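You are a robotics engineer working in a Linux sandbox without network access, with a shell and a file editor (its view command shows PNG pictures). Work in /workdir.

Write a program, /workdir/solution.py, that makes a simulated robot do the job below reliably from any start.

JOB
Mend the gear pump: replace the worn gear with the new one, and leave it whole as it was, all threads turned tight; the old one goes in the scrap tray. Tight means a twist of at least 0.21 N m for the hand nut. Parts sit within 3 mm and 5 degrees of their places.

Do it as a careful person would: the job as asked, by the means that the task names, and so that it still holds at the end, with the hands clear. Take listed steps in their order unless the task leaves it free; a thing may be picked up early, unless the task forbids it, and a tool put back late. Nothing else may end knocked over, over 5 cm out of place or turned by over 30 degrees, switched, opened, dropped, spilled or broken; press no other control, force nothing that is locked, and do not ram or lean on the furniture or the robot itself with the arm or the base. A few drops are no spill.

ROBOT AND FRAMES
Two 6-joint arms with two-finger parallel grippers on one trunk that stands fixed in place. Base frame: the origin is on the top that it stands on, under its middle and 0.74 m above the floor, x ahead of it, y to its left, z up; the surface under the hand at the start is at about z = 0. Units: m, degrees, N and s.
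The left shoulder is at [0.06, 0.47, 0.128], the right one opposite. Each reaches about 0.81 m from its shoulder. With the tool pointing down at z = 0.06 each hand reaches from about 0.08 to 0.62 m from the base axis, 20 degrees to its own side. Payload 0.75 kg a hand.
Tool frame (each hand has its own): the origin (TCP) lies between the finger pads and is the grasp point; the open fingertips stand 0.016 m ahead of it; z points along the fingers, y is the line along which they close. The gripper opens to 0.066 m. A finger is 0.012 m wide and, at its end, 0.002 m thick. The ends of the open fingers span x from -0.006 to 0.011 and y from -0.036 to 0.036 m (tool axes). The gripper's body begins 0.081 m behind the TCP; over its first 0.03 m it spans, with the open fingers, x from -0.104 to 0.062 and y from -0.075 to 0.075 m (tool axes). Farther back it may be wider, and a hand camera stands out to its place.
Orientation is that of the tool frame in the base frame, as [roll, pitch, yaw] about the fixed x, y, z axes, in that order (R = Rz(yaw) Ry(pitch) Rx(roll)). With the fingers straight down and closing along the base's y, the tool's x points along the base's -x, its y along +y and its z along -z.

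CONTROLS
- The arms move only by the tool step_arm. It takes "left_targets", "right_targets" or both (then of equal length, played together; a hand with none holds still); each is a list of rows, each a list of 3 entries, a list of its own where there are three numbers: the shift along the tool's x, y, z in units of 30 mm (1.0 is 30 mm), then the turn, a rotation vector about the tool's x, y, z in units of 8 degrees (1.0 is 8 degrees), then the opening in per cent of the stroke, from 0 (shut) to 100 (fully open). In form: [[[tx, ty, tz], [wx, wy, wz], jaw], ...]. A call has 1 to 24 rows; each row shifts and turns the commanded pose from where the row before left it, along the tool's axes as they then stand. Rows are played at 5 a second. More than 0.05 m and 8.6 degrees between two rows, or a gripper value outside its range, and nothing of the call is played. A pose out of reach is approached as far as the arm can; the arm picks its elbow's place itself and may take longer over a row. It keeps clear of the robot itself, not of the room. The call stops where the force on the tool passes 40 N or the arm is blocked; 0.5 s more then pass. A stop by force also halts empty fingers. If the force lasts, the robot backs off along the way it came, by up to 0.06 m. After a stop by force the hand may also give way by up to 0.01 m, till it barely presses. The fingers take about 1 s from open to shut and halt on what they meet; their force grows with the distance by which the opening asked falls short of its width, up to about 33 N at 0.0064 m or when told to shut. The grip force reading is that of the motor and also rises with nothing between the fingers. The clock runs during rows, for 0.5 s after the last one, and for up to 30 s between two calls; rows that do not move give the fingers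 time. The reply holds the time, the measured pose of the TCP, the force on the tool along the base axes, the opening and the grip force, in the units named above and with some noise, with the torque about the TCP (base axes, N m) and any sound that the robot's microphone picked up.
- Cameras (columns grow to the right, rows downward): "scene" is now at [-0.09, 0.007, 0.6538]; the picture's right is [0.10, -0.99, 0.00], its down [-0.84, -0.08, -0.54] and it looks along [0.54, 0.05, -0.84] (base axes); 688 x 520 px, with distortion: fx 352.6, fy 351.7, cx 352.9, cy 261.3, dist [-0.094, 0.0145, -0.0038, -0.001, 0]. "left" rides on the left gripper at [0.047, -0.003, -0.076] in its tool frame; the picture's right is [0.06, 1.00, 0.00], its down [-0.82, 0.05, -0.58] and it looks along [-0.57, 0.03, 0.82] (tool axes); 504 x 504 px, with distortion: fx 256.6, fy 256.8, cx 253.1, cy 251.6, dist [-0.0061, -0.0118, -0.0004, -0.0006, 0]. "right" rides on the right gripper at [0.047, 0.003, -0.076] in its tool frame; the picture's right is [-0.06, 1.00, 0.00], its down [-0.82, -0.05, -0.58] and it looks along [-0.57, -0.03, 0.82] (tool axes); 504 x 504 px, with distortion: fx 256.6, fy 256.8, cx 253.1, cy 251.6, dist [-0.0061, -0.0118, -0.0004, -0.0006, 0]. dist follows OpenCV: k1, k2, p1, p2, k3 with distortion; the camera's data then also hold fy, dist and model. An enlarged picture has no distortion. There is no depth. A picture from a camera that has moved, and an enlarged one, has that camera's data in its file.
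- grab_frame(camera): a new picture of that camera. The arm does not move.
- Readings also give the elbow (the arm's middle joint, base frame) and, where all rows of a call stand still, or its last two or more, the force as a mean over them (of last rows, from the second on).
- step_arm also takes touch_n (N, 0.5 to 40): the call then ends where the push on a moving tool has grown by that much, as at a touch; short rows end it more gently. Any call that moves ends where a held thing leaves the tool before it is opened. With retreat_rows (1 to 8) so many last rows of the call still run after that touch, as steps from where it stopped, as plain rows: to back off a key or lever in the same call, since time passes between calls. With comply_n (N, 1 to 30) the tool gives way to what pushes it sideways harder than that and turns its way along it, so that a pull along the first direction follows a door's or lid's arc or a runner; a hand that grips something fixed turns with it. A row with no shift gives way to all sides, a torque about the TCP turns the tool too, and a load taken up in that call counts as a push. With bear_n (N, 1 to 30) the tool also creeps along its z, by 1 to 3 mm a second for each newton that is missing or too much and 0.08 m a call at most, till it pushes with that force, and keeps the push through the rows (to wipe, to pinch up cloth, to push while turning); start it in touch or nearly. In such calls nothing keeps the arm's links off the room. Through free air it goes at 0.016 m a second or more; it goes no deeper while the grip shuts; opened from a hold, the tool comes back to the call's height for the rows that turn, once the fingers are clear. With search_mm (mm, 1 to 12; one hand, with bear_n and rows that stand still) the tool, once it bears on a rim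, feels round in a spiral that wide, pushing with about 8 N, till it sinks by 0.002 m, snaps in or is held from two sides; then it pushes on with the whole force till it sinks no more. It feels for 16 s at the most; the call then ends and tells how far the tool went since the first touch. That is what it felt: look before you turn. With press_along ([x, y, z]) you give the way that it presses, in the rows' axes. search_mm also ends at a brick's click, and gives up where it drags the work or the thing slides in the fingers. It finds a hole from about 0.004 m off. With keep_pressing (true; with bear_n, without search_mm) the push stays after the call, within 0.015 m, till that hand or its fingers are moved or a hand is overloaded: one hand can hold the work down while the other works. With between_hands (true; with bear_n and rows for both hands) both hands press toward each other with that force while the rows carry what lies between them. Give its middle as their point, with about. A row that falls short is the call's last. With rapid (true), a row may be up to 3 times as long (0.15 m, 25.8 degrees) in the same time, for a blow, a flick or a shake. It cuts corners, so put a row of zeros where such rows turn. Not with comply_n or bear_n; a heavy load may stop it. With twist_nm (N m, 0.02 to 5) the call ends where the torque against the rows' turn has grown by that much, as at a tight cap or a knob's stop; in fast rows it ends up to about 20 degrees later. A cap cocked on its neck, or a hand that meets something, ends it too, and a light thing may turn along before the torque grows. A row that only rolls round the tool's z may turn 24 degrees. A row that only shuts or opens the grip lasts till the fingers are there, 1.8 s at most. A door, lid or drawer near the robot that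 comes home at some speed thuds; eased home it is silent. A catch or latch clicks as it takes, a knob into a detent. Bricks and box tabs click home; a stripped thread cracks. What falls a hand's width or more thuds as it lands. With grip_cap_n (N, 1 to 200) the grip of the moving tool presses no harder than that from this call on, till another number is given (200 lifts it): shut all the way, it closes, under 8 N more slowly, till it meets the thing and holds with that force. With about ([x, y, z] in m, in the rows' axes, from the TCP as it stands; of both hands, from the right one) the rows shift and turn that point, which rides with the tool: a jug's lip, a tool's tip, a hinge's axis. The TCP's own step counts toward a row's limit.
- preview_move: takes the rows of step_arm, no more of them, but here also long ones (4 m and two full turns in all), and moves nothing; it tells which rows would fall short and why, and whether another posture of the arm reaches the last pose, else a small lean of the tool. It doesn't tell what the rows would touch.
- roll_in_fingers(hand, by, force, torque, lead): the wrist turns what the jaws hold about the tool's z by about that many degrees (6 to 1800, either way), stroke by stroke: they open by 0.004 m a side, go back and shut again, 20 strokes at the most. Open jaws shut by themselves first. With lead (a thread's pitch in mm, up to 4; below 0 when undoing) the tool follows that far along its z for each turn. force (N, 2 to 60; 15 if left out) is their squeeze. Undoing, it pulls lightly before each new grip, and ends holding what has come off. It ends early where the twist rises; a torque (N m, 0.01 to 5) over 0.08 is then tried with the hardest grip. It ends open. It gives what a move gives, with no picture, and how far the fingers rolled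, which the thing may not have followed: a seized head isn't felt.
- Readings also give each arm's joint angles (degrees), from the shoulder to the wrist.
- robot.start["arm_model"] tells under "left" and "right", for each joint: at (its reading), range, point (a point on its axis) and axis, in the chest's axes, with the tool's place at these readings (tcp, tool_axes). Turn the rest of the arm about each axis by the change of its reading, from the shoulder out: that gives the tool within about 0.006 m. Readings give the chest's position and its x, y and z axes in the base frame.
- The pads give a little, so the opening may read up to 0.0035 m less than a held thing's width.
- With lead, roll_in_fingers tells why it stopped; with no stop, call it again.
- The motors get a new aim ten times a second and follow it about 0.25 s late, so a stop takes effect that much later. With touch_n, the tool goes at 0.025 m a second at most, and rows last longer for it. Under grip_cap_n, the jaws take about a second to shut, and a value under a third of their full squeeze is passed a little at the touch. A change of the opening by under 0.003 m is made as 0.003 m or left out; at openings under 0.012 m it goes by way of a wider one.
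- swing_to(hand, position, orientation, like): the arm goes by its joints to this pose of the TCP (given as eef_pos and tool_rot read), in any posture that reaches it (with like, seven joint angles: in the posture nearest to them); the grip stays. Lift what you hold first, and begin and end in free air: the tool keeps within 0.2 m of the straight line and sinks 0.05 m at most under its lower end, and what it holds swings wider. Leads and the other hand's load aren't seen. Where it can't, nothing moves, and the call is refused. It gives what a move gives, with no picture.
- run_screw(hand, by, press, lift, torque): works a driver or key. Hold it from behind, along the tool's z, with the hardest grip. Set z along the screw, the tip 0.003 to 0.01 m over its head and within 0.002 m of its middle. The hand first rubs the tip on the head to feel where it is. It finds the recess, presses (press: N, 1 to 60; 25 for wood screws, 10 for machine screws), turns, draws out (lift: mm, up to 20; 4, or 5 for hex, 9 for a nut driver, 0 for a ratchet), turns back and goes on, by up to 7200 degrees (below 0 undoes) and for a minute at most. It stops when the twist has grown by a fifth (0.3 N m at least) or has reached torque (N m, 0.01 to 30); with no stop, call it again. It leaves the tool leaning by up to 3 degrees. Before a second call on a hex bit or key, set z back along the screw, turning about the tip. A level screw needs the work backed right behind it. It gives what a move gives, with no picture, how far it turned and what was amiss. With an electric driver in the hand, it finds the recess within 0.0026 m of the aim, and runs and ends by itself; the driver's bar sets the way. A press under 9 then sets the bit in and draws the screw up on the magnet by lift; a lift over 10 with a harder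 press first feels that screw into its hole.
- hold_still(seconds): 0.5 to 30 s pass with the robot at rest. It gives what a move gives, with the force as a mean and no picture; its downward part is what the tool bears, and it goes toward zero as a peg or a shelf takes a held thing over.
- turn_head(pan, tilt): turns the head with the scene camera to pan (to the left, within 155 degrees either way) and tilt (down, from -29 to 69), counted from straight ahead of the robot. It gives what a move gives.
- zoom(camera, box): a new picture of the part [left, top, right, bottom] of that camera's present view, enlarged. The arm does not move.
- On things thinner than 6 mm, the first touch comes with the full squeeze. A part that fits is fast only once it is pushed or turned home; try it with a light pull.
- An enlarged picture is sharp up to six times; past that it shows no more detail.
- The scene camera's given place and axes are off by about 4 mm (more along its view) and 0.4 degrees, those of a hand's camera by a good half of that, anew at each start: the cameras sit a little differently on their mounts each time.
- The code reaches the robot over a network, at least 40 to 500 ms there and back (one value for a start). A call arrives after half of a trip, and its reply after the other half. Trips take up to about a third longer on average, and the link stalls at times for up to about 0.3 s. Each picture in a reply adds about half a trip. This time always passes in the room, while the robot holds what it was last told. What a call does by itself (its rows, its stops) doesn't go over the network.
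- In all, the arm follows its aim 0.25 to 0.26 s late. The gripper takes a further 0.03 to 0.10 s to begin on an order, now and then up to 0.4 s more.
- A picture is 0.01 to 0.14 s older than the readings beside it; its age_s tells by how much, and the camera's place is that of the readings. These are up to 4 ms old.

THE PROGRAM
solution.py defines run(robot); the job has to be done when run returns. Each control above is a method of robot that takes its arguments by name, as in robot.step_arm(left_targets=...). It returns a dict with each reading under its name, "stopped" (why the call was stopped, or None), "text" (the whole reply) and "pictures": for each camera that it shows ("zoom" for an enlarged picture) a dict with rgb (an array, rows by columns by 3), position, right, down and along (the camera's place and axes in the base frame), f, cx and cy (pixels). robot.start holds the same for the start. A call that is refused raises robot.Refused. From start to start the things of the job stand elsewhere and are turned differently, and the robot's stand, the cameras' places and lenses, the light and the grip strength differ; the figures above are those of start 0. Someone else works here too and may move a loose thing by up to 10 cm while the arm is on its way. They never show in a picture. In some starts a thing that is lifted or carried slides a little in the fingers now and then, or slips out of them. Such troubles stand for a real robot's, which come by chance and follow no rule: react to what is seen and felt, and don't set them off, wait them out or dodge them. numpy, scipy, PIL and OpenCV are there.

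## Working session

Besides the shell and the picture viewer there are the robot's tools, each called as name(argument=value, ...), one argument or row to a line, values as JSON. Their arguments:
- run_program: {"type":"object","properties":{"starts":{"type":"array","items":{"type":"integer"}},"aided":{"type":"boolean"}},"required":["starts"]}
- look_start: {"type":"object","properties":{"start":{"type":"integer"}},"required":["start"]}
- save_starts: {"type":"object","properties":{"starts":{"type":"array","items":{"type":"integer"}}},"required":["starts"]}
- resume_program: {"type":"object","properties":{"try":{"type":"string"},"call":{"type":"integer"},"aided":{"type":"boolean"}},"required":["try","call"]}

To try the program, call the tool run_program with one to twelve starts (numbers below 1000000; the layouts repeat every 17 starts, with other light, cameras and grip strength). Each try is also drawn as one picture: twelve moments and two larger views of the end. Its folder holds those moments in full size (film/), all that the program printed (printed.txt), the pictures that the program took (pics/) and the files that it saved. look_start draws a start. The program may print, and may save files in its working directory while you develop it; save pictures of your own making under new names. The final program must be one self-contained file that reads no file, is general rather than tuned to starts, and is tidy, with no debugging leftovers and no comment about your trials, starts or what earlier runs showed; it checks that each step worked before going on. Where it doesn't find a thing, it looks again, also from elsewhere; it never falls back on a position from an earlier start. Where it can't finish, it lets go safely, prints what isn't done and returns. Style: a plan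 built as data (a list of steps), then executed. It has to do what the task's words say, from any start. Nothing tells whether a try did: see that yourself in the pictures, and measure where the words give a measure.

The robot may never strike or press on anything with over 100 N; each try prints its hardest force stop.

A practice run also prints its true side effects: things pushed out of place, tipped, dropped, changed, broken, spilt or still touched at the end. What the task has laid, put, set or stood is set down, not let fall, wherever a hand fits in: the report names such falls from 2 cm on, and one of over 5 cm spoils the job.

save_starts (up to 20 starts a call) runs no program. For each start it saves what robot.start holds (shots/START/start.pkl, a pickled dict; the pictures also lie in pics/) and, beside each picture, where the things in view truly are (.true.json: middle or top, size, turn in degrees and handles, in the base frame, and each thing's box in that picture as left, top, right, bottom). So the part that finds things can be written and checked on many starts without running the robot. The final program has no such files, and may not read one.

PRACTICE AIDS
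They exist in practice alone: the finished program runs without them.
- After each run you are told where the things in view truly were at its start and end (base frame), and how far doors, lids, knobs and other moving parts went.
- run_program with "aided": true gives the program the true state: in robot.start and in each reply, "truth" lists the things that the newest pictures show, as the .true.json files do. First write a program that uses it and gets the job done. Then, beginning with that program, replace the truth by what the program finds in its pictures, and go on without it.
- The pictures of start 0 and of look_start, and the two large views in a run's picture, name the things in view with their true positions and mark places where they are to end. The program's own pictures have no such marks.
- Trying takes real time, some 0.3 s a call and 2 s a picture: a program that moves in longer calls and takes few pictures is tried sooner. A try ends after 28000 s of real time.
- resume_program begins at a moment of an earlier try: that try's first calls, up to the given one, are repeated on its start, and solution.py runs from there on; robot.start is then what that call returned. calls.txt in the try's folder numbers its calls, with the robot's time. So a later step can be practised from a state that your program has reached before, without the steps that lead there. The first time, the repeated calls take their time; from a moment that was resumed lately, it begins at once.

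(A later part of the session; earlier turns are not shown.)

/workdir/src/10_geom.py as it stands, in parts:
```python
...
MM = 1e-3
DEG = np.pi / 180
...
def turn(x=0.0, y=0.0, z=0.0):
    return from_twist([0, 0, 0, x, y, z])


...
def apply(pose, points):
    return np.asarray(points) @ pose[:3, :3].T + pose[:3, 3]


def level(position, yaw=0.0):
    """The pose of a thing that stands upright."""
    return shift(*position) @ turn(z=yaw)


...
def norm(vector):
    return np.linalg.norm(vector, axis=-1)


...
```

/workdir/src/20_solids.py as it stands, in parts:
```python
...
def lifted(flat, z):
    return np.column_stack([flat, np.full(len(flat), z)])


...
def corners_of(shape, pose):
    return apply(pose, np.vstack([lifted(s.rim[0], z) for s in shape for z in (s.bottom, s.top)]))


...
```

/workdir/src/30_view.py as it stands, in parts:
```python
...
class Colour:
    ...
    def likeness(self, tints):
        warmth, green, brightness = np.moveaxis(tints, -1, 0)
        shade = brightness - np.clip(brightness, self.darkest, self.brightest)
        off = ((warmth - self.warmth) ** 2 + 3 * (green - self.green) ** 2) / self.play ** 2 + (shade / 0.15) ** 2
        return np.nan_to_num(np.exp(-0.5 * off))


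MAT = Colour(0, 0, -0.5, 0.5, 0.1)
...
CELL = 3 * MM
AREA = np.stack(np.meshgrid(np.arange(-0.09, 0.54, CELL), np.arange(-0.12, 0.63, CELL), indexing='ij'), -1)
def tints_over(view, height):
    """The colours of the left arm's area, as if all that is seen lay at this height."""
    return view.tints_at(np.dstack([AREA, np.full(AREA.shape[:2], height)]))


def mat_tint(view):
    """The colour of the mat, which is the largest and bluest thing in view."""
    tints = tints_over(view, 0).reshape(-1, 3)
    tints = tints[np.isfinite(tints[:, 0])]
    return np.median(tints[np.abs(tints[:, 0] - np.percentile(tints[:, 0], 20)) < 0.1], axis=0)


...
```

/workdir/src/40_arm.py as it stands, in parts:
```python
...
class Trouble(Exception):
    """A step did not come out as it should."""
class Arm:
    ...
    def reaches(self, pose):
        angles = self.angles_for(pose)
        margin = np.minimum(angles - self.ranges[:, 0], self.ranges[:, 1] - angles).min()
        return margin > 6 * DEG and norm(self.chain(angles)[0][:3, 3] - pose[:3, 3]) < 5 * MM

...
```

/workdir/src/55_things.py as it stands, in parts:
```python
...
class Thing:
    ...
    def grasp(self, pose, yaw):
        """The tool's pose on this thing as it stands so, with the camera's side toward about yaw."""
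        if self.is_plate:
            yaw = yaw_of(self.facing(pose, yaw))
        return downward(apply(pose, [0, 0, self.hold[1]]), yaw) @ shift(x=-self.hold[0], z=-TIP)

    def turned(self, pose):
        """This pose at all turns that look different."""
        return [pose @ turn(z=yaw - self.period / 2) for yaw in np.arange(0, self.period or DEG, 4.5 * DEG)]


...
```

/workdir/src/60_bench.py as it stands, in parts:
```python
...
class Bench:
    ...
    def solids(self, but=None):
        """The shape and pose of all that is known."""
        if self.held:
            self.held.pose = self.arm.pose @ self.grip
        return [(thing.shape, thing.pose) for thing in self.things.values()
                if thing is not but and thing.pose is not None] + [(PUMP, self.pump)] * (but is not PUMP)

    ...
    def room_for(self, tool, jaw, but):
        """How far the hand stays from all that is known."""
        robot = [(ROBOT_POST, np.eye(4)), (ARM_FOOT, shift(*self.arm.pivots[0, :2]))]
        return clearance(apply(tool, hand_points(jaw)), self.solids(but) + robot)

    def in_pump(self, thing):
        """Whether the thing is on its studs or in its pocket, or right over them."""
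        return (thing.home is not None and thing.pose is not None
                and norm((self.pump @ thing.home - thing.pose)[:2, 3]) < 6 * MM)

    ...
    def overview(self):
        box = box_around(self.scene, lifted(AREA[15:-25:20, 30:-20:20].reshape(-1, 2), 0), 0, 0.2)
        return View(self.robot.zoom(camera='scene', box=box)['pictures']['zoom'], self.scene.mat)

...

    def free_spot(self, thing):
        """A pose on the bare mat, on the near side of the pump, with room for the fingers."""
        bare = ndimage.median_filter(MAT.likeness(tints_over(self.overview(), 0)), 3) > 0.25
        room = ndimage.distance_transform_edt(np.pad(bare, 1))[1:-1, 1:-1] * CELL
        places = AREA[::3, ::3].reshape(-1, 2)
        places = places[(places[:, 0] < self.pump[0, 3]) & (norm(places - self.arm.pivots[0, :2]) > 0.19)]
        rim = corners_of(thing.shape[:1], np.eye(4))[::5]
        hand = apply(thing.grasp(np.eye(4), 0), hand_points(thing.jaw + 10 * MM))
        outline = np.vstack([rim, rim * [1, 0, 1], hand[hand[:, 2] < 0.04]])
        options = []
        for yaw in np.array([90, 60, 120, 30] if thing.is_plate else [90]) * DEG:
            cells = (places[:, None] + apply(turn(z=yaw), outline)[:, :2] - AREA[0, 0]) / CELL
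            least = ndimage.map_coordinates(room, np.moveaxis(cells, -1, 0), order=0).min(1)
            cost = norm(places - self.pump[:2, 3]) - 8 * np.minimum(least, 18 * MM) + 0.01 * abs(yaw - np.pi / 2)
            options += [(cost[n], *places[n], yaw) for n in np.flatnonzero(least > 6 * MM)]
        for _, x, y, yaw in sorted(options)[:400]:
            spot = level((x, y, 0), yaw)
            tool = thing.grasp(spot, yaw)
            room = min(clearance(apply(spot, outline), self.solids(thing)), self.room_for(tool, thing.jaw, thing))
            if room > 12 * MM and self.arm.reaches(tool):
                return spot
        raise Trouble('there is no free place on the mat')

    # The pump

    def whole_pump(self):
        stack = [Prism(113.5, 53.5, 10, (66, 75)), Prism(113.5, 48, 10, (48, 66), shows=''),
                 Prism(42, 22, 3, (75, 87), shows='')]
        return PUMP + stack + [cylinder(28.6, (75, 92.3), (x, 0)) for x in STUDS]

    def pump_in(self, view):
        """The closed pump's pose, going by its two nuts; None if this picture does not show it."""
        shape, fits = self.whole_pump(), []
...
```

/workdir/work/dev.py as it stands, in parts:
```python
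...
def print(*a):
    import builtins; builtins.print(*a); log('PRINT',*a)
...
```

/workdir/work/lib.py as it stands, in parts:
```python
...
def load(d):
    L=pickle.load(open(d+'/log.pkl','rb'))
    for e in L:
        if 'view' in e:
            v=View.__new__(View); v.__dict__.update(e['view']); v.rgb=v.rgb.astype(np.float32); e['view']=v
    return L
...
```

View /workdir/work/a.png

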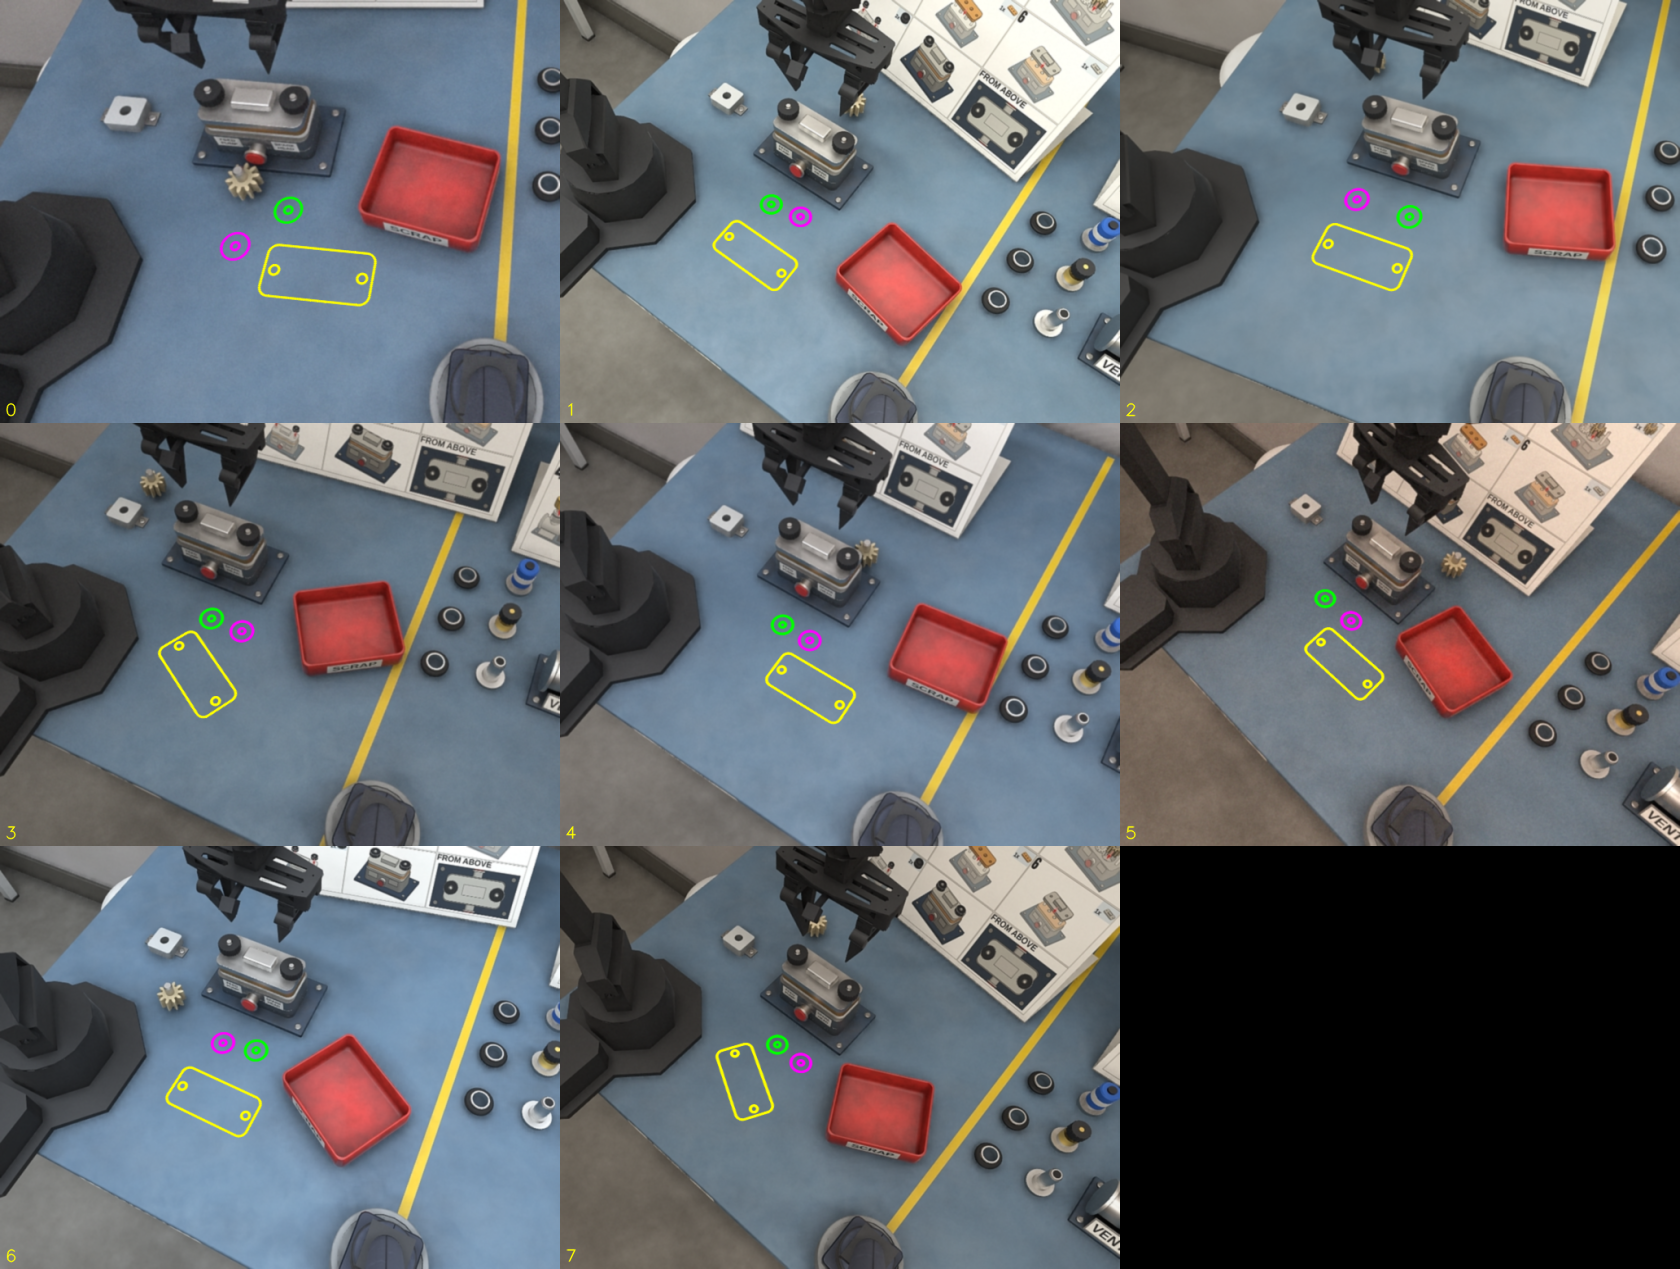

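```bash
cd /workdir; python3 - <<'E'
s=open('src/60_bench.py').read()
a=s.index('    def free_spot'); b=s.index('    # The pump\n')
s=s[:a]+'''    def spot_on(self, bare, thing):
        """The bare place nearest to the pump, on its near side, that has room for a thing and the fingers."""
        room = ndimage.distance_transform_edt(np.pad(bare, 1))[1:-1, 1:-1] * CELL
        places = AREA[::2, ::2].reshape(-1, 2)
        places = places[places[:, 0] < self.pump[0, 3] + 0.03]
        options = []
        for yaw in np.array([90, 60, 120, 30, 150] if thing.is_plate else [90]) * DEG:
            cells = (places[:, None] + apply(turn(z=yaw), thing.footprint())[:, :2] - AREA[0, 0]) / CELL
            least = ndimage.map_coordinates(room, np.moveaxis(cells, -1, 0), order=0).min(1)
            cost = norm(places - self.pump[:2, 3]) - 6 * np.minimum(least, 15 * MM) + 0.02 * abs(yaw - np.pi / 2)
            options += [(cost[n], *places[n], yaw) for n in np.flatnonzero(least > 5 * MM)]
        for _, x, y, yaw in sorted(options):
            tool = thing.grasp(level((x, y, 0), yaw), yaw)
            if self.room_for(tool, thing.jaw, thing) > 10 * MM and self.arm.reaches(tool):
                return level((x, y, 0), yaw)

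    def free_spot(self, thing):
        """A pose on the bare mat for a thing, which leaves room for the plates that are still to come off."""
        bare = ndimage.median_filter(MAT.likeness(tints_over(self.overview(), 0)), 3) > 0.25
        for shape, pose in self.solids(thing):
            bare &= ~covered(corners_of(shape, pose))
        plates = [other for other in self.things.values() if other.is_plate and self.in_pump(other)]
        for plate in [] if thing.is_plate else plates:
            spot = self.spot_on(bare, plate)
            if spot is not None:
                bare &= ~covered(apply(spot, plate.footprint()))
        spot = self.spot_on(bare, thing)
        if spot is None:
            raise Trouble('there is no free place on the mat')
        return spot

'''+s[b:]
open('src/60_bench.py','w').write(s)
def sub(path, old, new):
    s=open(path).read(); assert s.count(old)==1,(path,old,s.count(old)); open(path,'w').write(s.replace(old,new))
sub('src/55_things.py','''    def turned(self''','''    def footprint(self):
        """Points under it and under the open fingers round it, in its own frame."""
        rim = lifted(self.shape[0].rim[0][::4], 0)
        fingers = [(x, side * (self.jaw / 2 + 7 * MM), 0) for x in (-8 * MM, 8 * MM) for side in (1, -1)]
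        return np.vstack([rim, rim * [1, 0, 1], fingers])

    def turned(self''')
sub('src/30_view.py','''def mat_tint''','''def covered(points):
    """The cells of the area that lie between these points."""
    cells = np.rint((points[:, :2] - AREA[0, 0]) / CELL).astype(np.int32)[:, ::-1]
    return cv2.fillConvexPoly(np.zeros(AREA.shape[:2], np.uint8), cv2.convexHull(cells.copy()), 1) > 0


def mat_tint''')
E
python3 work/t20.py | grep -v -E "new gear|tray"; python3 - <<'E'
import pickle,numpy as np
s=pickle.load(open('/workdir/shots/3/start.pkl','rb')); print(s['arm_model']['left']['range'])
E
```

```text
0 pump [ 6.01 -2.1 ] 90.11318529726056 1.2s
      left nut [0.17 0.33] 89.99999999999999 0.6s
      right nut [0.25 0.38] 89.99999999999999 0.5s
      cover [0.14 0.24] 89.99999999999999 0.2s
      bearing plate [0.06 0.27] 89.99999999999999 0.2s
      wear plate [0.1  0.13] 119.99999999999999 0.2s
1 pump [-4.78  4.65] 90.18504490502387 0.4s
      left nut [0.26 0.17] 89.99999999999999 0.5s
      right nut [0.25 0.39] 89.99999999999999 0.5s
      cover [0.14 0.28] 89.99999999999999 0.2s
      bearing plate [0.06 0.28] 89.99999999999999 0.2s
      wear plate [0.28 0.07] 89.99999999999999 0.2s
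2 pump [-2.4   7.63] 90.49614494249886 0.6s
      left nut [0.26 0.34] 89.99999999999999 0.5s
      right nut [0.22 0.12] 89.99999999999999 0.5s
      cover [0.15 0.2 ] 89.99999999999999 0.2s
      bearing plate [0.16 0.33] 89.99999999999999 0.2s
      wear plate [0.08 0.28] 89.99999999999999 0.2s
4 pump [-1.7   4.82] 89.53315169556778 0.8s
      left nut [0.23 0.44] 89.99999999999999 0.5s
      right nut [0.19 0.22] 89.99999999999999 0.5s
      cover [0.15 0.29] 89.99999999999999 0.2s
      bearing plate [0.07 0.3 ] 89.99999999999999 0.2s
      wear plate [0.09 0.17] 59.99999999999999 0.2s
5 pump [ 0.15 -0.65] 90.12888392069796 0.4s
      left nut [0.26 0.16] 89.99999999999999 0.5s
      right nut [0.25 0.38] 89.99999999999999 0.5s
      cover [0.15 0.27] 89.99999999999999 0.2s
      bearing plate [0.14 0.14] 89.99999999999999 0.2s
      wear plate [0.07 0.27] 89.99999999999999 0.2s
6 pump [ 8.31 -2.11] 89.86975920159233 0.4s
      left nut [0.26 0.38] 89.99999999999999 0.5s
      right nut [0.22 0.42] 89.99999999999999 0.5s
      cover [0.16 0.27] 89.99999999999999 0.2s
      bearing plate [0.07 0.27] 89.99999999999999 0.2s
      wear plate [0.12 0.14] 59.99999999999999 0.2s
7 pump [-4.24 -2.94] 90.19170184839217 0.8s
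      left nut [0.26 0.16] 89.99999999999999 0.5s
      right nut [0.25 0.38] 89.99999999999999 0.5s
      cover [0.14 0.27] 89.99999999999999 0.2s
      bearing plate [0.06 0.27] 89.99999999999999 0.2s
      wear plate [0.28 0.08] 59.99999999999999 0.1s
8 pump [ 0.44 -1.1 ] 90.09979995893801 0.2s
      left nut [0.27 0.16] 89.99999999999999 0.5s
      right nut [0.25 0.38] 89.99999999999999 0.5s
      cover [0.15 0.27] 89.99999999999999 0.2s
      bearing plate [0.07 0.27] 89.99999999999999 0.2s
      wear plate [0.04 0.16] 150.0 0.2s
[[-175.0, 175.0], [-104.0, 70.0], [0.0, 0.0], [2.0, 178.0], [-175.0, 175.0], [-105.0, 126.0], [-175.0, 175.0]]
```

View /workdir/work/a.png

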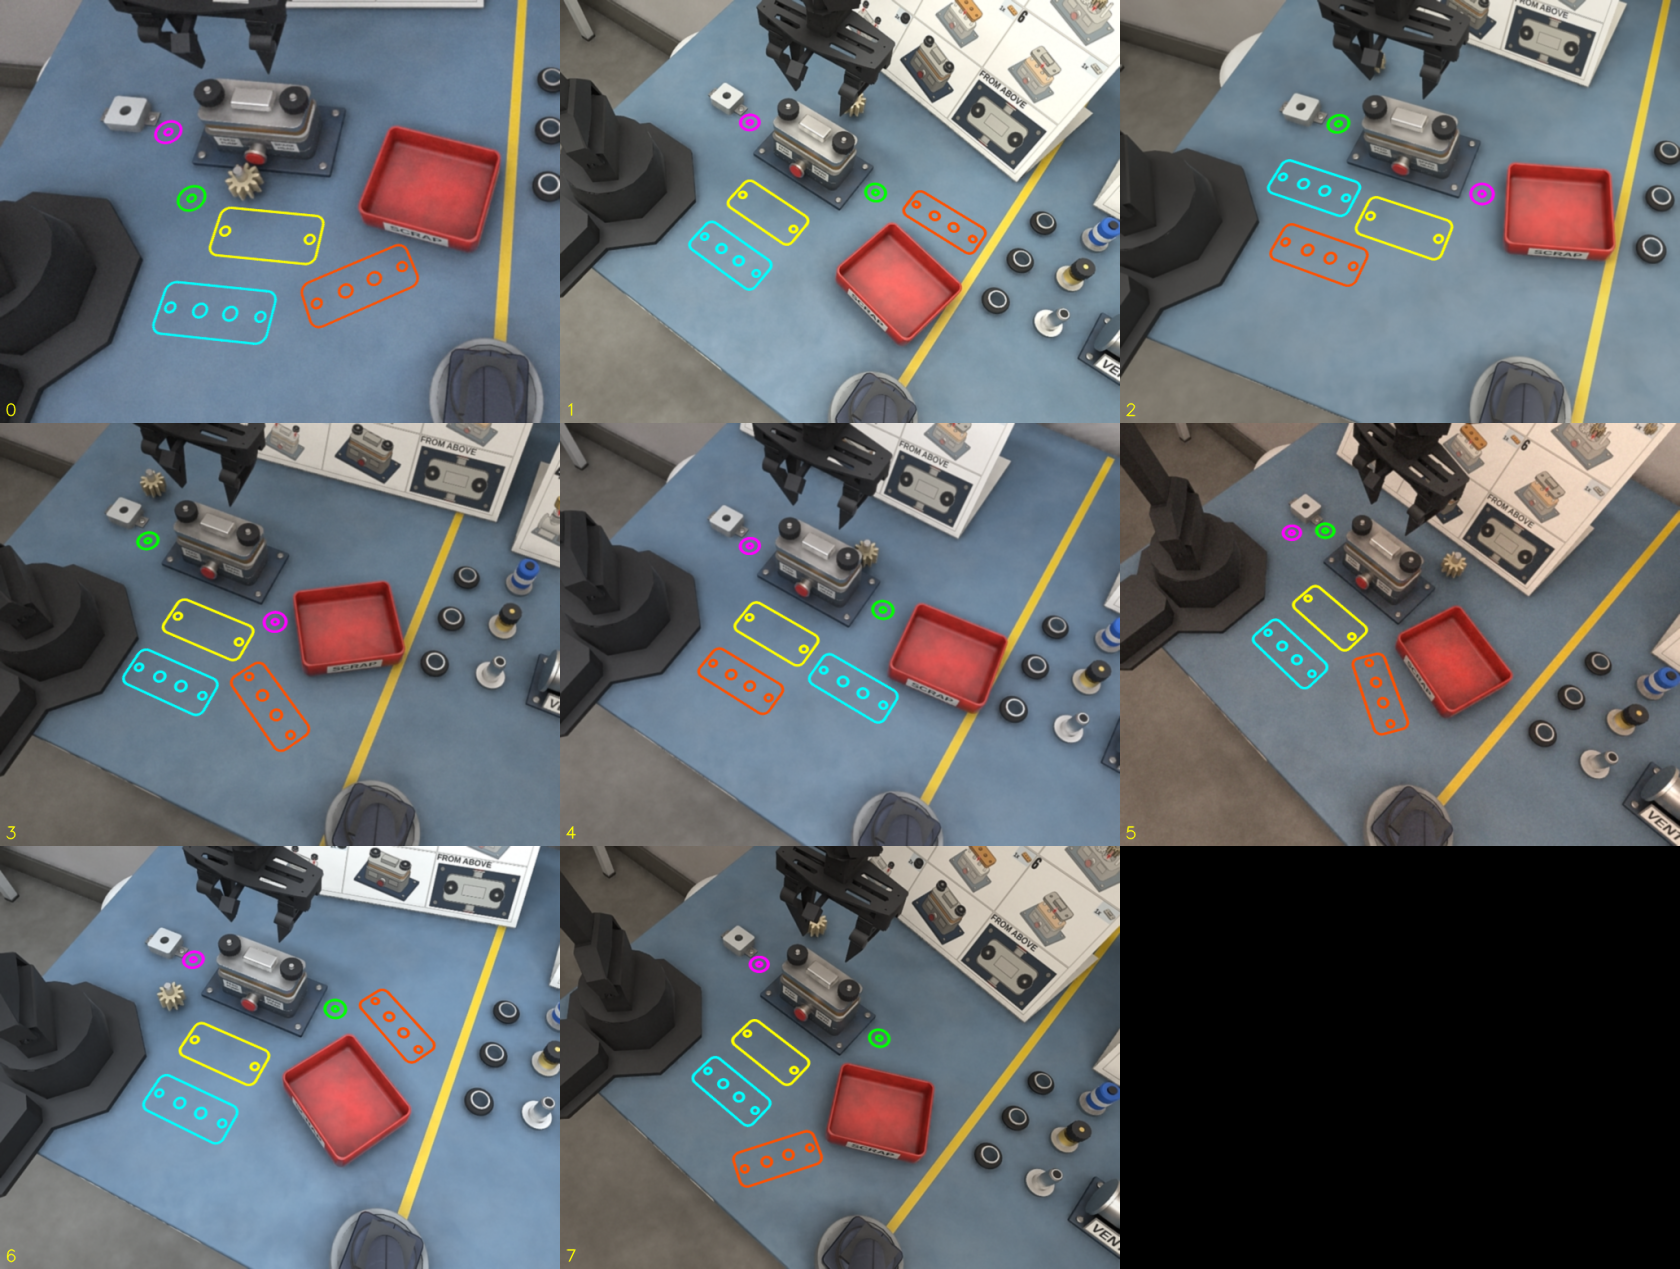

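```bash
cd /workdir; python3 - <<'E'
def sub(path, old, new):
    s=open(path).read(); assert s.count(old)==1,(path,old,s.count(old)); open(path,'w').write(s.replace(old,new))
sub('src/60_bench.py','places = places[places[:, 0] < self.pump[0, 3] + 0.03]','places = places[(places[:, 0] < self.pump[0, 3] + 0.03) & (norm(places - self.arm.pivots[0, :2]) > 0.2)]')
sub('src/60_bench.py','6 * np.minimum(least, 15 * MM)','8 * np.minimum(least, 20 * MM)')
E
cat > work/sub.py <<'E'
def sub(path, old, new):
    s=open(path).read(); assert s.count(old)==1,(path,old,s.count(old)); open(path,'w').write(s.replace(old,new))
def between(path, a, b, new):
    s=open(path).read(); i=s.index(a); j=s.index(b,i+1) if b else len(s); open(path,'w').write(s[:i]+new+s[j:])
E
python3 work/t20.py | grep -v -E "new gear|tray" | awk '{printf "%s|", $0} /wear/{print ""}' | sed 's/  */ /g; s/9.99999999999*//g'; ./mk j1
```

```text
0 pump [ 6.01 -2.1 ] 90.11318529726056 1.3s| left nut [0.25 0.38] 8 0.4s| right nut [0.29 0.16] 8 0.4s| cover [0.14 0.25] 8 0.1s| bearing plate [0.05 0.27] 8 0.1s| wear plate [0.1 0.13] 11 0.1s|
1 pump [-4.78 4.65] 90.18504490502387 0.4s| left nut [0.26 0.16] 8 0.3s| right nut [0.17 0.18] 8 0.3s| cover [0.14 0.28] 8 0.1s| bearing plate [0.05 0.27] 8 0.1s| wear plate [0.04 0.15] 150.0 0.1s|
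2 pump [-2.4 7.63] 90.49614494249886 0.6s| left nut [0.17 0.29] 8 0.4s| right nut [0.23 0.35] 8 0.3s| cover [0.15 0.2 ] 8 0.1s| bearing plate [0.07 0.27] 8 0.1s| wear plate [0.07 0.13] 150.0 0.1s|
4 pump [-1.7 4.82] 89.53315169556778 0.7s| left nut [0.2 0.23] 8 0.3s| right nut [0.26 0.44] 8 0.3s| cover [0.14 0.29] 8 0.1s| bearing plate [0.05 0.26] 8 0.1s| wear plate [0.1 0.14] 5 0.1s|
5 pump [ 0.15 -0.65] 90.12888392069796 0.4s| left nut [0.22 0.16] 8 0.3s| right nut [0.25 0.38] 8 0.3s| cover [0.15 0.27] 8 0.1s| bearing plate [0.14 0.14] 8 0.1s| wear plate [0.06 0.26] 8 0.1s|
6 pump [ 8.31 -2.11] 89.86975920159233 0.4s| left nut [0.25 0.38] 8 0.3s| right nut [0.18 0.19] 8 0.3s| cover [0.16 0.29] 8 0.1s| bearing plate [0.08 0.2 ] 8 0.1s| wear plate [0.01 0.28] 8 0.1s|
7 pump [-4.24 -2.94] 90.19170184839217 0.7s| left nut [0.28 0.16] 8 0.3s| right nut [0.25 0.38] 8 0.3s| cover [0.14 0.27] 8 0.1s| bearing plate [0.05 0.27] 8 0.1s| wear plate [0.28 0.06] 26 0.1s|
8 pump [ 0.44 -1.1 ] 90.09979995893801 0.2s| left nut [0.28 0.16] 8 0.3s| right nut [0.25 0.38] 8 0.3s| cover [0.15 0.27] 8 0.1s| bearing plate [0.06 0.27] 8 0.1s| wear plate [0.02 0.15] 150.0 0.1s|
1547 solution.py
```

run_program(
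  starts=[3,0,1,8],
  aided=true,
)

```text
start 3: the program ran to its end; ended at 35 s after 27 calls; force stops 0; side effects: none; picture: runs/014_start3/film.png
truly, at the start (base frame, m): new gear middle [0.355, 0.317, 0.025], turned 89.0 degrees; wear plate middle [0.26, 0.272, 0.052], turned -90.0 degrees; bearing plate middle [0.26, 0.272, 0.061], turned -90.0 degrees; pump cover middle [0.26, 0.272, 0.077], turned -90.0 degrees; hand nut middle [0.26, 0.318, 0.084], turned -90.0 degrees; hand nut middle [0.26, 0.226, 0.084], turned -90.0 degrees; scrap tray top [0.357, 0.085, 0.004], turned -101.0 degrees; stirrer gland middle [0.262, -0.669, 0.077], turned -90.0 degrees; stem thermometer middle [0.2, -0.669, 0.049], turned -90.0 degrees; leaflet middle [0.539, -0.308, 0.133], turned -90.0 degrees; leaflet middle [0.556, 0.274, 0.133], turned -93.0 degrees
truly, at the end (base frame, m): new gear middle [0.355, 0.317, 0.025], turned 89.0 degrees; wear plate middle [0.26, 0.272, 0.052], turned -90.0 degrees; bearing plate middle [0.26, 0.272, 0.061], turned -90.0 degrees; pump cover middle [0.26, 0.272, 0.077], turned -90.0 degrees; hand nut middle [0.26, 0.318, 0.084], turned -90.0 degrees; hand nut middle [0.26, 0.226, 0.084], turned -90.0 degrees; scrap tray top [0.357, 0.085, 0.004], turned -101.0 degrees; stirrer gland middle [0.262, -0.669, 0.077], turned -90.0 degrees; stem thermometer middle [0.2, -0.669, 0.049], turned -90.0 degrees; thermometer pocket middle [0.138, -0.669, 0.05], turned -90.0 degrees; leaflet middle [0.539, -0.308, 0.133], turned -90.0 degrees; scrap tray middle [0.357, 0.085, 0.018], turned -101.0 degrees; paddle stirrer middle [0.475, -0.765, 0.09], turned -90.0 degrees; leaflet middle [0.567, 0.272, 0.133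], turned -95.0 degrees
step 0 find the pump ok call 6 t 5.2 real 13
   checkpoint 1 at call 7
Traceback (most recent call last):
  File "solution.py", line 1522, in run
    G.fitter=fitter; job(fitter,first)
                     ~~~^^^^^^^^^^^^^^
  File "solution.py", line 1530, in job
    nut=bench.things['left nut']; bench.locate(nut); fitter.reach_round(nut)
                                  ~~~~~~~~~~~~^^^^^
  File "solution.py", line 1484, in call
    log('  >',name); return fn(self,*a,**k)
                            ~~^^^^^^^^^^^^^
  File "solution.py", line 1103, in locate
    if self.inspect(thing, place, yaw):
       ~~~~~~~~~~~~^^^^^^^^^^^^^^^^^^^
  File "solution.py", line 1484, in call
    log('  >',name); return fn(self,*a,**k)
                            ~~^^^^^^^^^^^^^
  File "solution.py", line 1071, in inspect
    self.hover_over(thing, pose)
    ~~~~~~~~~~~~~~~^^^^^^^^^^^^^
  File "solution.py", line 1066, in hover_over
    self.travel(shift(z=thing.height - thing.hold[1] + (0.1 if self.held else 0.05)) @ tool)
    ~~~~~~~~~~~^^^^^^^^^^^^^^^^^^^^^^^^^^^^^^^^^^^^^^^^^^^^^^^^^^^^^^^^^^^^^^^^^^^^^^^^^^^^^
  File "solution.py", line 1484, in call
    log('  >',name); return fn(self,*a,**k)
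                            ~~^^^^^^^^^^^^^
  File "solution.py", line 917, in travel
    self.arm.travel(tool, 0 if near else STUD_TOP + 18 * MM + self.arm.pose[2, 3] - lowest)
    ~~~~~~~~~~~~~~~^^^^^^^^^^^^^^^^^^^^^^^^^^^^^^^^^^^^^^^^^^^^^^^^^^^^^^^^^^^^^^^^^^^^^^^^
  File "solution.py", line 695, in travel
    self.left_over(goal)
    ~~~~~~~~~~~~~~^^^^^^
  File "solution.py", line 659, in left_over
    raise Trouble('the arm fell short of a pose')
<run_path>.Trouble: the arm fell short of a pose

start 0: the program ran to its end; ended at 61 s after 50 calls; force stops 0; side effects: none; picture: runs/014_start0/film.png
truly, at the start (base frame, m): new gear middle [0.191, 0.278, 0.025], turned -36.0 degrees; wear plate middle [0.26, 0.272, 0.052], turned -90.0 degrees; bearing plate middle [0.26, 0.272, 0.061], turned -90.0 degrees; pump cover middle [0.26, 0.272, 0.077], turned -90.0 degrees; hand nut middle [0.26, 0.318, 0.084], turned -90.0 degrees; hand nut middle [0.26, 0.226, 0.084], turned -90.0 degrees; scrap tray top [0.206, 0.076, 0.004], turned -100.0 degrees; stirrer gland middle [0.262, -0.669, 0.077], turned -90.0 degrees; stem thermometer middle [0.2, -0.669, 0.049], turned -90.0 degrees; leaflet middle [0.556, 0.26, 0.133], turned -84.0 degrees; leaflet middle [0.539, -0.308, 0.133], turned -90.0 degrees; paddle stirrer middle [0.475, -0.765, 0.09], turned -90.0 degrees; scrap tray middle [0.206, 0.076, 0.018], turned -100.0 degrees
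truly, at the end (base frame, m): new gear middle [0.205, 0.078, 0.029], turned -18.0 degrees; wear plate middle [0.26, 0.272, 0.052], turned -90.0 degrees; bearing plate middle [0.26, 0.272, 0.061], turned -90.0 degrees; pump cover middle [0.26, 0.272, 0.077], turned -90.0 degrees; hand nut middle [0.26, 0.318, 0.084], turned -90.0 degrees; hand nut middle [0.26, 0.226, 0.084], turned -90.0 degrees; scrap tray top [0.206, 0.076, 0.004], turned -100.0 degrees; scrap tray middle [0.206, 0.076, 0.018], turned -100.0 degrees; centring ring middle [0.226, -0.052, 0.007], turned -90.0 degrees; hose nozzle middle [0.24, -0.122, 0.024], turned -90.0 degrees; centring ring middle [0.37, -0.052, 0.007], turned -90.0 degrees; vent plug middle [0.315, -0.118, 0.024], turned -90.0 degrees; vacuum sensor middle [0.39, -0.122, 0.026], turned -90.0 degrees; stirrer gland middle [0.262, -0.669, 0.077], turned -90.0 degrees; stem thermometer middle [0.2, -0.669, 0.049], turned -90.0 degrees; leaflet middle [0.539, -0.308, 0.133], turned -90.0 degrees
step 0 find the pump ok call 6 t 4.9 real 14
   checkpoint 1 at call 7
new gear [0.2  0.28 0.  ] 72.36904359371695
tray [ 0.22  0.07 -0.  ] 80.08691111360156

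start 1: the program ran to its end; ended at 40 s after 26 calls; force stops 0; side effects: pump idler is still touched; picture: runs/014_start1/film.png
truly, at the start (base frame, m): new gear middle [0.371, 0.276, 0.025], turned -87.0 degrees; wear plate middle [0.26, 0.272, 0.052], turned -90.0 degrees; bearing plate middle [0.26, 0.272, 0.061], turned -90.0 degrees; pump cover middle [0.26, 0.272, 0.077], turned -90.0 degrees; hand nut middle [0.26, 0.318, 0.084], turned -90.0 degrees; hand nut middle [0.26, 0.226, 0.084], turned -90.0 degrees; scrap tray top [0.163, 0.066, 0.004], turned -101.0 degrees; stirrer gland middle [0.262, -0.669, 0.077], turned -90.0 degrees; stem thermometer middle [0.2, -0.669, 0.049], turned -90.0 degrees; leaflet middle [0.539, -0.308, 0.133], turned -90.0 degrees; leaflet middle [0.548, 0.195, 0.133], turned -102.0 degrees; scrap tray middle [0.163, 0.066, 0.018], turned -101.0 degrees; paddle stirrer middle [0.475, -0.765, 0.09], turned -90.0 degrees
truly, at the end (base frame, m): new gear middle [0.262, 0.158, 0.025], turned -54.0 degrees; wear plate middle [0.26, 0.272, 0.052], turned -90.0 degrees; bearing plate middle [0.26, 0.272, 0.061], turned -90.0 degrees; pump cover middle [0.26, 0.272, 0.077], turned -90.0 degrees; hand nut middle [0.26, 0.318, 0.084], turned -90.0 degrees; hand nut middle [0.26, 0.226, 0.084], turned -90.0 degrees; scrap tray top [0.163, 0.066, 0.004], turned -101.0 degrees; scrap tray middle [0.163, 0.066, 0.018], turned -101.0 degrees; centring ring middle [0.298, -0.052, 0.007], turned -90.0 degrees; centring ring middle [0.226, -0.052, 0.007], turned -90.0 degrees; centring ring middle [0.37, -0.052, 0.007], turned -90.0 degrees; vent plug middle [0.315, -0.118, 0.024], turned -90.0 degrees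; hose nozzle middle [0.24, -0.122, 0.024], turned -90.0 degrees; leaflet middle [0.548, 0.195, 0.133], turned -102.0 degrees; vacuum sensor middle [0.39, -0.122, 0.026], turned -90.0 degrees; stirrer gland middle [0.262, -0.669, 0.077], turned -90.0 degrees
step 0 find the pump ok call 6 t 5.6 real 15
   checkpoint 1 at call 7
new gear [0.37 0.28 0.  ] 93.45124826613893
tray [ 0.16  0.07 -0.  ] 78.69962149403774
Traceback (most recent call last):
  File "solution.py", line 1522, in run
    G.fitter=fitter; job(fitter,first)
                     ~~~^^^^^^^^^^^^^^
  File "solution.py", line 1546, in job
    fitter.take(gear,lambda t:False); fitter.lay_down(bench.free_spot(gear))
                                      ~~~~~~~~~~~~~~~^^^^^^^^^^^^^^^^^^^^^^^
  File "solution.py", line 1484, in call
    log('  >',name); return fn(self,*a,**k)
                            ~~^^^^^^^^^^^^^
  File "solution.py", line 1198, in lay_down
    raise Trouble('something lies in the way')
<run_path>.Trouble: something lies in the way

start 8: the program ran to its end; ended at 59 s after 50 calls; force stops 0; side effects: none; picture: runs/014_start8/film.png
truly, at the start (base frame, m): new gear middle [0.369, 0.367, 0.025], turned -126.0 degrees; wear plate middle [0.26, 0.272, 0.052], turned -90.0 degrees; bearing plate middle [0.26, 0.272, 0.061], turned -90.0 degrees; pump cover middle [0.26, 0.272, 0.077], turned -90.0 degrees; hand nut middle [0.26, 0.318, 0.084], turned -90.0 degrees; hand nut middle [0.26, 0.226, 0.084], turned -90.0 degrees; scrap tray top [0.174, 0.094, 0.004], turned -63.0 degrees; stirrer gland middle [0.262, -0.669, 0.077], turned -90.0 degrees; leaflet middle [0.574, 0.209, 0.133], turned -99.0 degrees; stem thermometer middle [0.2, -0.669,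 0.049], turned -90.0 degrees; leaflet middle [0.539, -0.308, 0.133], turned -90.0 degrees; scrap tray middle [0.174, 0.094, 0.018], turned -63.0 degrees
truly, at the end (base frame, m): new gear middle [0.174, 0.097, 0.029], turned -126.0 degrees; wear plate middle [0.26, 0.272, 0.052], turned -90.0 degrees; bearing plate middle [0.26, 0.272, 0.061], turned -90.0 degrees; pump cover middle [0.26, 0.272, 0.077], turned -90.0 degrees; hand nut middle [0.26, 0.318, 0.084], turned -90.0 degrees; hand nut middle [0.26, 0.226, 0.084], turned -90.0 degrees; scrap tray top [0.174, 0.094, 0.004], turned -63.0 degrees; scrap tray middle [0.174, 0.094, 0.018], turned -63.0 degrees; centring ring middle [0.226, -0.052, 0.007], turned -90.0 degrees; centring ring middle [0.298, -0.052, 0.007], turned -90.0 degrees; hose nozzle middle [0.24, -0.122, 0.024], turned -90.0 degrees; centring ring middle [0.37, -0.052, 0.007], turned -90.0 degrees; vent plug middle [0.315, -0.118, 0.024], turned -90.0 degrees; vacuum sensor middle [0.39, -0.122, 0.026], turned -90.0 degrees; stirrer gland middle [0.262, -0.669, 0.077], turned -90.0 degrees; stem thermometer middle [0.2, -0.669, 0.049], turned -90.0 degrees
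step 0 find the pump ok call 6 t 4.6 real 13
   checkpoint 1 at call 7
new gear [0.37 0.37 0.  ] 90.16395795173662
tray [ 0.17  0.09 -0.  ] 117.20080945091681
```

```bash
cd /workdir; cut -c1-220 runs/014_start3/calls.log
```

```text
===== 0 find the pump
1 turn_head {'pan': np.float64(33.91597381522735), 'tilt': np.float64(58.747428732960636)}
      t 1.2 (2) F [ 0.6  1.8 -1.1] M [-0.08  0.   -0.11] open 66.0 grip 0.1 q5 35.1 tip [246.75 337.48 353.8 ] yaw 179.8 tilt [-0.2  0.3]
2 grab_frame {'camera': 'scene'}
3 zoom {'camera': 'scene', 'box': [121, 146, 571, 486]}
    fit 1 other sup 0.87 n 523 [261.12 269.67  -0.  ] yaw 90.3 tilt [-0.38  0.1 ]  off [ 2.76 -4.56 -0.   -0.38  0.1   1.42]
    fit 2 other sup 0.11 n 65 [-34.26 343.53  -0.  ] yaw 159.5 tilt [0.09 0.1 ]  off [-3.3  11.58 -0.    0.13 -0.05  1.36]
4 step_arm  rows 12 d [-13.33 -67.37 207.68] w [ 0.61 -0.67 -0.41] jaw 66.0
      t 5.2 (11) F [1.3 0.1 6.9] M [ 0.24  0.2  -0.03] open 66.0 grip 0.0 q5 45.1 tip [ -0.11  -0.82 151.7 ] yaw 90.2 tilt [-0.5 -0.5]
5 zoom {'camera': 'left', 'box': [39, 54, 464, 479]}
    fit 3 other sup 0.99 n 170 [ -1.23   0.12 166.27] yaw 89.8 tilt [-0.6  -0.55]  off [ 0.82 -1.01  0.    0.05  0.02  0.29]
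6 grab_frame {'camera': 'left'}
    fit 4 other sup 0.92 n 426 [-5.83 -4.12 -0.61] yaw -1.0 tilt [0.87 2.18]  off [-5.83 -4.12 -0.61 -2.18  0.85 -0.99]
PRINT step 0 find the pump ok call 6 t 5.2 real 13
7 hold_still {'seconds': 0.5}
      t 7.3 (16) F [0.6 0.5 5.5] M [0.22 0.25 0.03] open 66.0 grip 0.1 q5 45.1 tip [  3.96  -2.23 150.42] yaw 91.2 tilt [0.34 1.68]
PRINT    checkpoint 1 at call 7
  > locate
  > travel
8 step_arm  rows 11 d [ 39.98 -14.04   2.74] w [ -1.12  -0.16 106.36] jaw 66.0
      t 10.2 (21) F [ 8.1 -9.1  4.3] M [0.18 0.35 0.07] open 66.0 grip 0.1 q5 -66.8 tip [ 44.38   0.09 142.04] yaw -15.4 tilt [-0.03  0.21]
9 zoom {'camera': 'left', 'box': [130, 62, 377, 308]}
    fit 5 PUMP sup 0.99 n 266 [ 0.48 -1.09  0.93] yaw -0.0 tilt [0.07 0.4 ]  off [ 0.48 -1.09  0.93 -0.4   0.07 -0.03]
10 zoom {'camera': 'left', 'box': [188, 101, 314, 227]}
    fit 6 NUT sup 0.64 n 47 [45.83  0.05 74.85] yaw -0.6 tilt [ 0.65 -0.23]  off [-0.17  0.05 -0.15  0.22  0.65 -0.58]
    recognise left nut False
        TRUE hand nut [46. -0. 84.] yaw -180.0 tilt 0 [0.075, 0.092]
        TRUE hand nut [-46.  -0.  84.] yaw -180.0 tilt 0 [0.075, 0.092]
11 zoom {'camera': 'left', 'box': [188, 109, 314, 235]}
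    fit 7 NUT sup 0.68 n 50 [45.86  0.19 75.42] yaw -0.9 tilt [ 0.74 -0.84]  off [-0.14  0.19 -2.58  0.84  0.75 -0.87]
    recognise left nut False
        TRUE hand nut [46. -0. 84.] yaw -180.0 tilt 0 [0.075, 0.092]
        TRUE hand nut [-46.  -0.  84.] yaw -180.0 tilt 0 [0.075, 0.092]
12 zoom {'camera': 'scene', 'box': [121, 146, 571, 486]}
  > inspect
  > travel
13 step_arm  rows 10 d [123.63  43.3   75.15] w [-0.08  1.38  0.33] jaw 66.0
      t 14.1 (31) F [ 1.4 -1.5  6.3] M [-0.03  0.32  0.09] open 66.0 grip 0.1 q5 -94.7 tip [149.99 -81.76  73.83] yaw -15.2 tilt [-0.49 -0.98]
14 zoom {'camera': 'left', 'box': [165, 81, 315, 231]}
    fit 8 NUT sup 0.00 n 0 [152.88 -78.75   0.  ] yaw 0.0 tilt [-0.  0.]  off [ 0.  0.  0. -0. -0. -0.]
    recognise left nut False
        TRUE hand nut [46. -0. 84.] yaw -180.0 tilt 0 [0.075, 0.092]
        TRUE hand nut [-46.  -0.  84.] yaw -180.0 tilt 0 [0.075, 0.092]
  > inspect
  > travel
15 step_arm  rows 9 d [-24.98 -70.35  -2.48] w [-0.09 -0.24 -0.03] jaw 66.0
      t 17.1 (38) F [1.8 1.5 6.8] M [-0.01  0.32  0.03] open 66.0 grip 0.0 q5 -90.2 tip [146.86  -7.04  73.04] yaw -15.1 tilt [-0.56 -1.19]
16 zoom {'camera': 'left', 'box': [165, 86, 314, 235]}
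    fit 9 NUT sup 0.14 n 13 [162.59  -5.33   1.12] yaw -0.6 tilt [-0.06  0.14]  off [15.28 -1.62  1.12 -0.14 -0.06 -0.62]
    recognise left nut False
        TRUE hand nut [46. -0. 84.] yaw -180.0 tilt 0 [0.075, 0.092]
        TRUE hand nut [-46.  -0.  84.] yaw -180.0 tilt 0 [0.075, 0.092]
  > travel
17 step_arm  rows 11 d [-145.56   27.57 -136.25] w [  0.03  -1.3  -15.53] jaw 66.0
      t 20.4 (44) F [-5.3  6.8 -8.2] M [-0.27 -0.23 -0.05] open 66.0 grip 0.0 q5 -44.7 tip [  2.46   2.3  205.75] yaw -0.5 tilt [-0.35 -0.26]
18 grab_frame {'camera': 'left'}
19 zoom {'camera': 'scene', 'box': [121, 146, 571, 486]}
  > inspect
  > travel
20 step_arm  rows 12 d [136.48 103.9  139.17] w [-0.01  1.5  15.51] jaw 66.0
      t 24.0 (52) F [ 2.1 -0.7  6.6] M [-0.03  0.3   0.1 ] open 66.0 grip 0.1 q5 -91.0 tip [ 121.14 -128.32   74.62] yaw -15.1 tilt [-0.55 -1.01]
21 zoom {'camera': 'left', 'box': [168, 83, 317, 231]}
    fit 10 NUT sup 0.00 n 0 [ 122.61 -126.58    0.  ] yaw -0.0 tilt [-0.  0.]  off [0. 0. 0. 0. 0. 0.]
    recognise left nut False
        TRUE hand nut [46. -0. 84.] yaw -180.0 tilt 0 [0.075, 0.092]
        TRUE hand nut [-46.  -0.  84.] yaw -180.0 tilt 0 [0.075, 0.092]
  > inspect
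  > travel
22 step_arm  rows 10 d [22.39 97.29  3.81] w [ 0.11  0.17 -0.13] jaw 66.0
      t 27.1 (59) F [-1.4 -0.7 19.6] M [-0.01 -0.38 -0.01] open 65.7 grip 0.0 q5 -93.9 tip [ 116.72 -228.44   81.95] yaw -15.5 tilt [-0.57 -1.64]
23 zoom {'camera': 'left', 'box': [167, 81, 312, 226]}
    fit 11 NUT sup 0.26 n 25 [ 129.42 -239.98   -0.6 ] yaw 0.5 tilt [ 0.45 -0.09]  off [ 10.36 -14.42  -0.6    0.09   0.45   0.48]
    recognise left nut False
        TRUE hand nut [46. -0. 84.] yaw -180.0 tilt 0 [0.075, 0.092]
        TRUE hand nut [-46.  -0.  84.] yaw -180.0 tilt 0 [0.075, 0.092]
  > travel
24 step_arm  rows 12 d [ -40.14 -142.13 -142.65] w [ -0.22  -0.19 -15.34] jaw 66.0
      t 30.6 (68) F [12.2 -3.5  3.4] M [-0.21 -0.32 -0.01] open 66.0 grip 0.1 q5 -69.7 tip [ 99.75 -74.07 202.43] yaw -0.5 tilt [-0.27  0.33]
25 grab_frame {'camera': 'left'}
26 zoom {'camera': 'scene', 'box': [121, 146, 571, 486]}
  > inspect
  > travel
27 step_arm  rows 16 d [195.7  -39.91 133.27] w [  0.23  -0.43 -59.77] jaw 66.0
      t 35.0 (77) F [-1.1  0.6  7.8] M [0.06 0.4  0.02] open 66.0 grip 0.1 q5 -3.6 tip [158.2  112.29  93.91] yaw 59.8 tilt [-0.72 -1.12]
PRINT Traceback (most recent call last):
  File "solution.py", line 1522, in run
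    G.fitter=fitter; job(fitter,first)
                     ~~~^^^^^^^^^^^^^^
  File "solution.py", line 1530, in job
    nut=bench.things['left nut']; bench.locate(nut); fitter.reach_round(nut)
                                  ~~~~~~~~~~~~^^^^^
  File "solution.py", line 1484, in call
    log('  >',name); return fn(self,*a,**k)
                            ~~^^^^^^^^^^^^^
  File "solution.py", line 1103, in locate
    if self.inspect(thing, place, yaw):
       ~~~~~~~~~~~~^^^^^^^^^^^^^^^^^^^
  File "solution.py", line 1484, in call
    log('  >',name); return fn(self,*a,**k)
                            ~~^^^^^^^^^^^^^
  File "solution.py", line 1071, in inspect
    self.hover_over(thing, pose)
    ~~~~~~~~~~~~~~~^^^^^^^^^^^^^
  File "solution.py", line 1066, in hover_over
    self.travel(shift(z=thing.height - thing.hold[1] + (0.1 if self.held else 0.05)) @ tool)
    ~~~~~~~~~~~^^^^^^^^^^^^^^^^^^^^^^^^^^^^^^^^^^^^^^^^^^^^^^^^^^^^^^^^^^^^^^^^^^^^^^^^^^^^^
  File "solution.py", line 1484, in call
    log('  >',name); return fn(self,*a,**k)
                            ~~^^^^^^^^^^^^^
  File "solution.py", line 917, in travel
    self.arm.travel(tool, 0 if near else STUD_TOP + 18 * MM + self.arm.pose[2, 3] - lowest)
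    ~~~~~~~~~~~~~~~^^^^^^^^^^^^^^^^^^^^^^^^^^^^^^^^^^^^^^^^^^^^^^^^^^^^^^^^^^^^^^^^^^^^^^^^
  File "solution.py", line 695, in travel
    self.left_over(goal)
    ~~~~~~~~~~~~~~^^^^^^
  File "solution.py", line 659, in left_over
    raise Trouble('the arm fell short of a pose')
<run_path>.Trouble: the arm fell short of a pose
```

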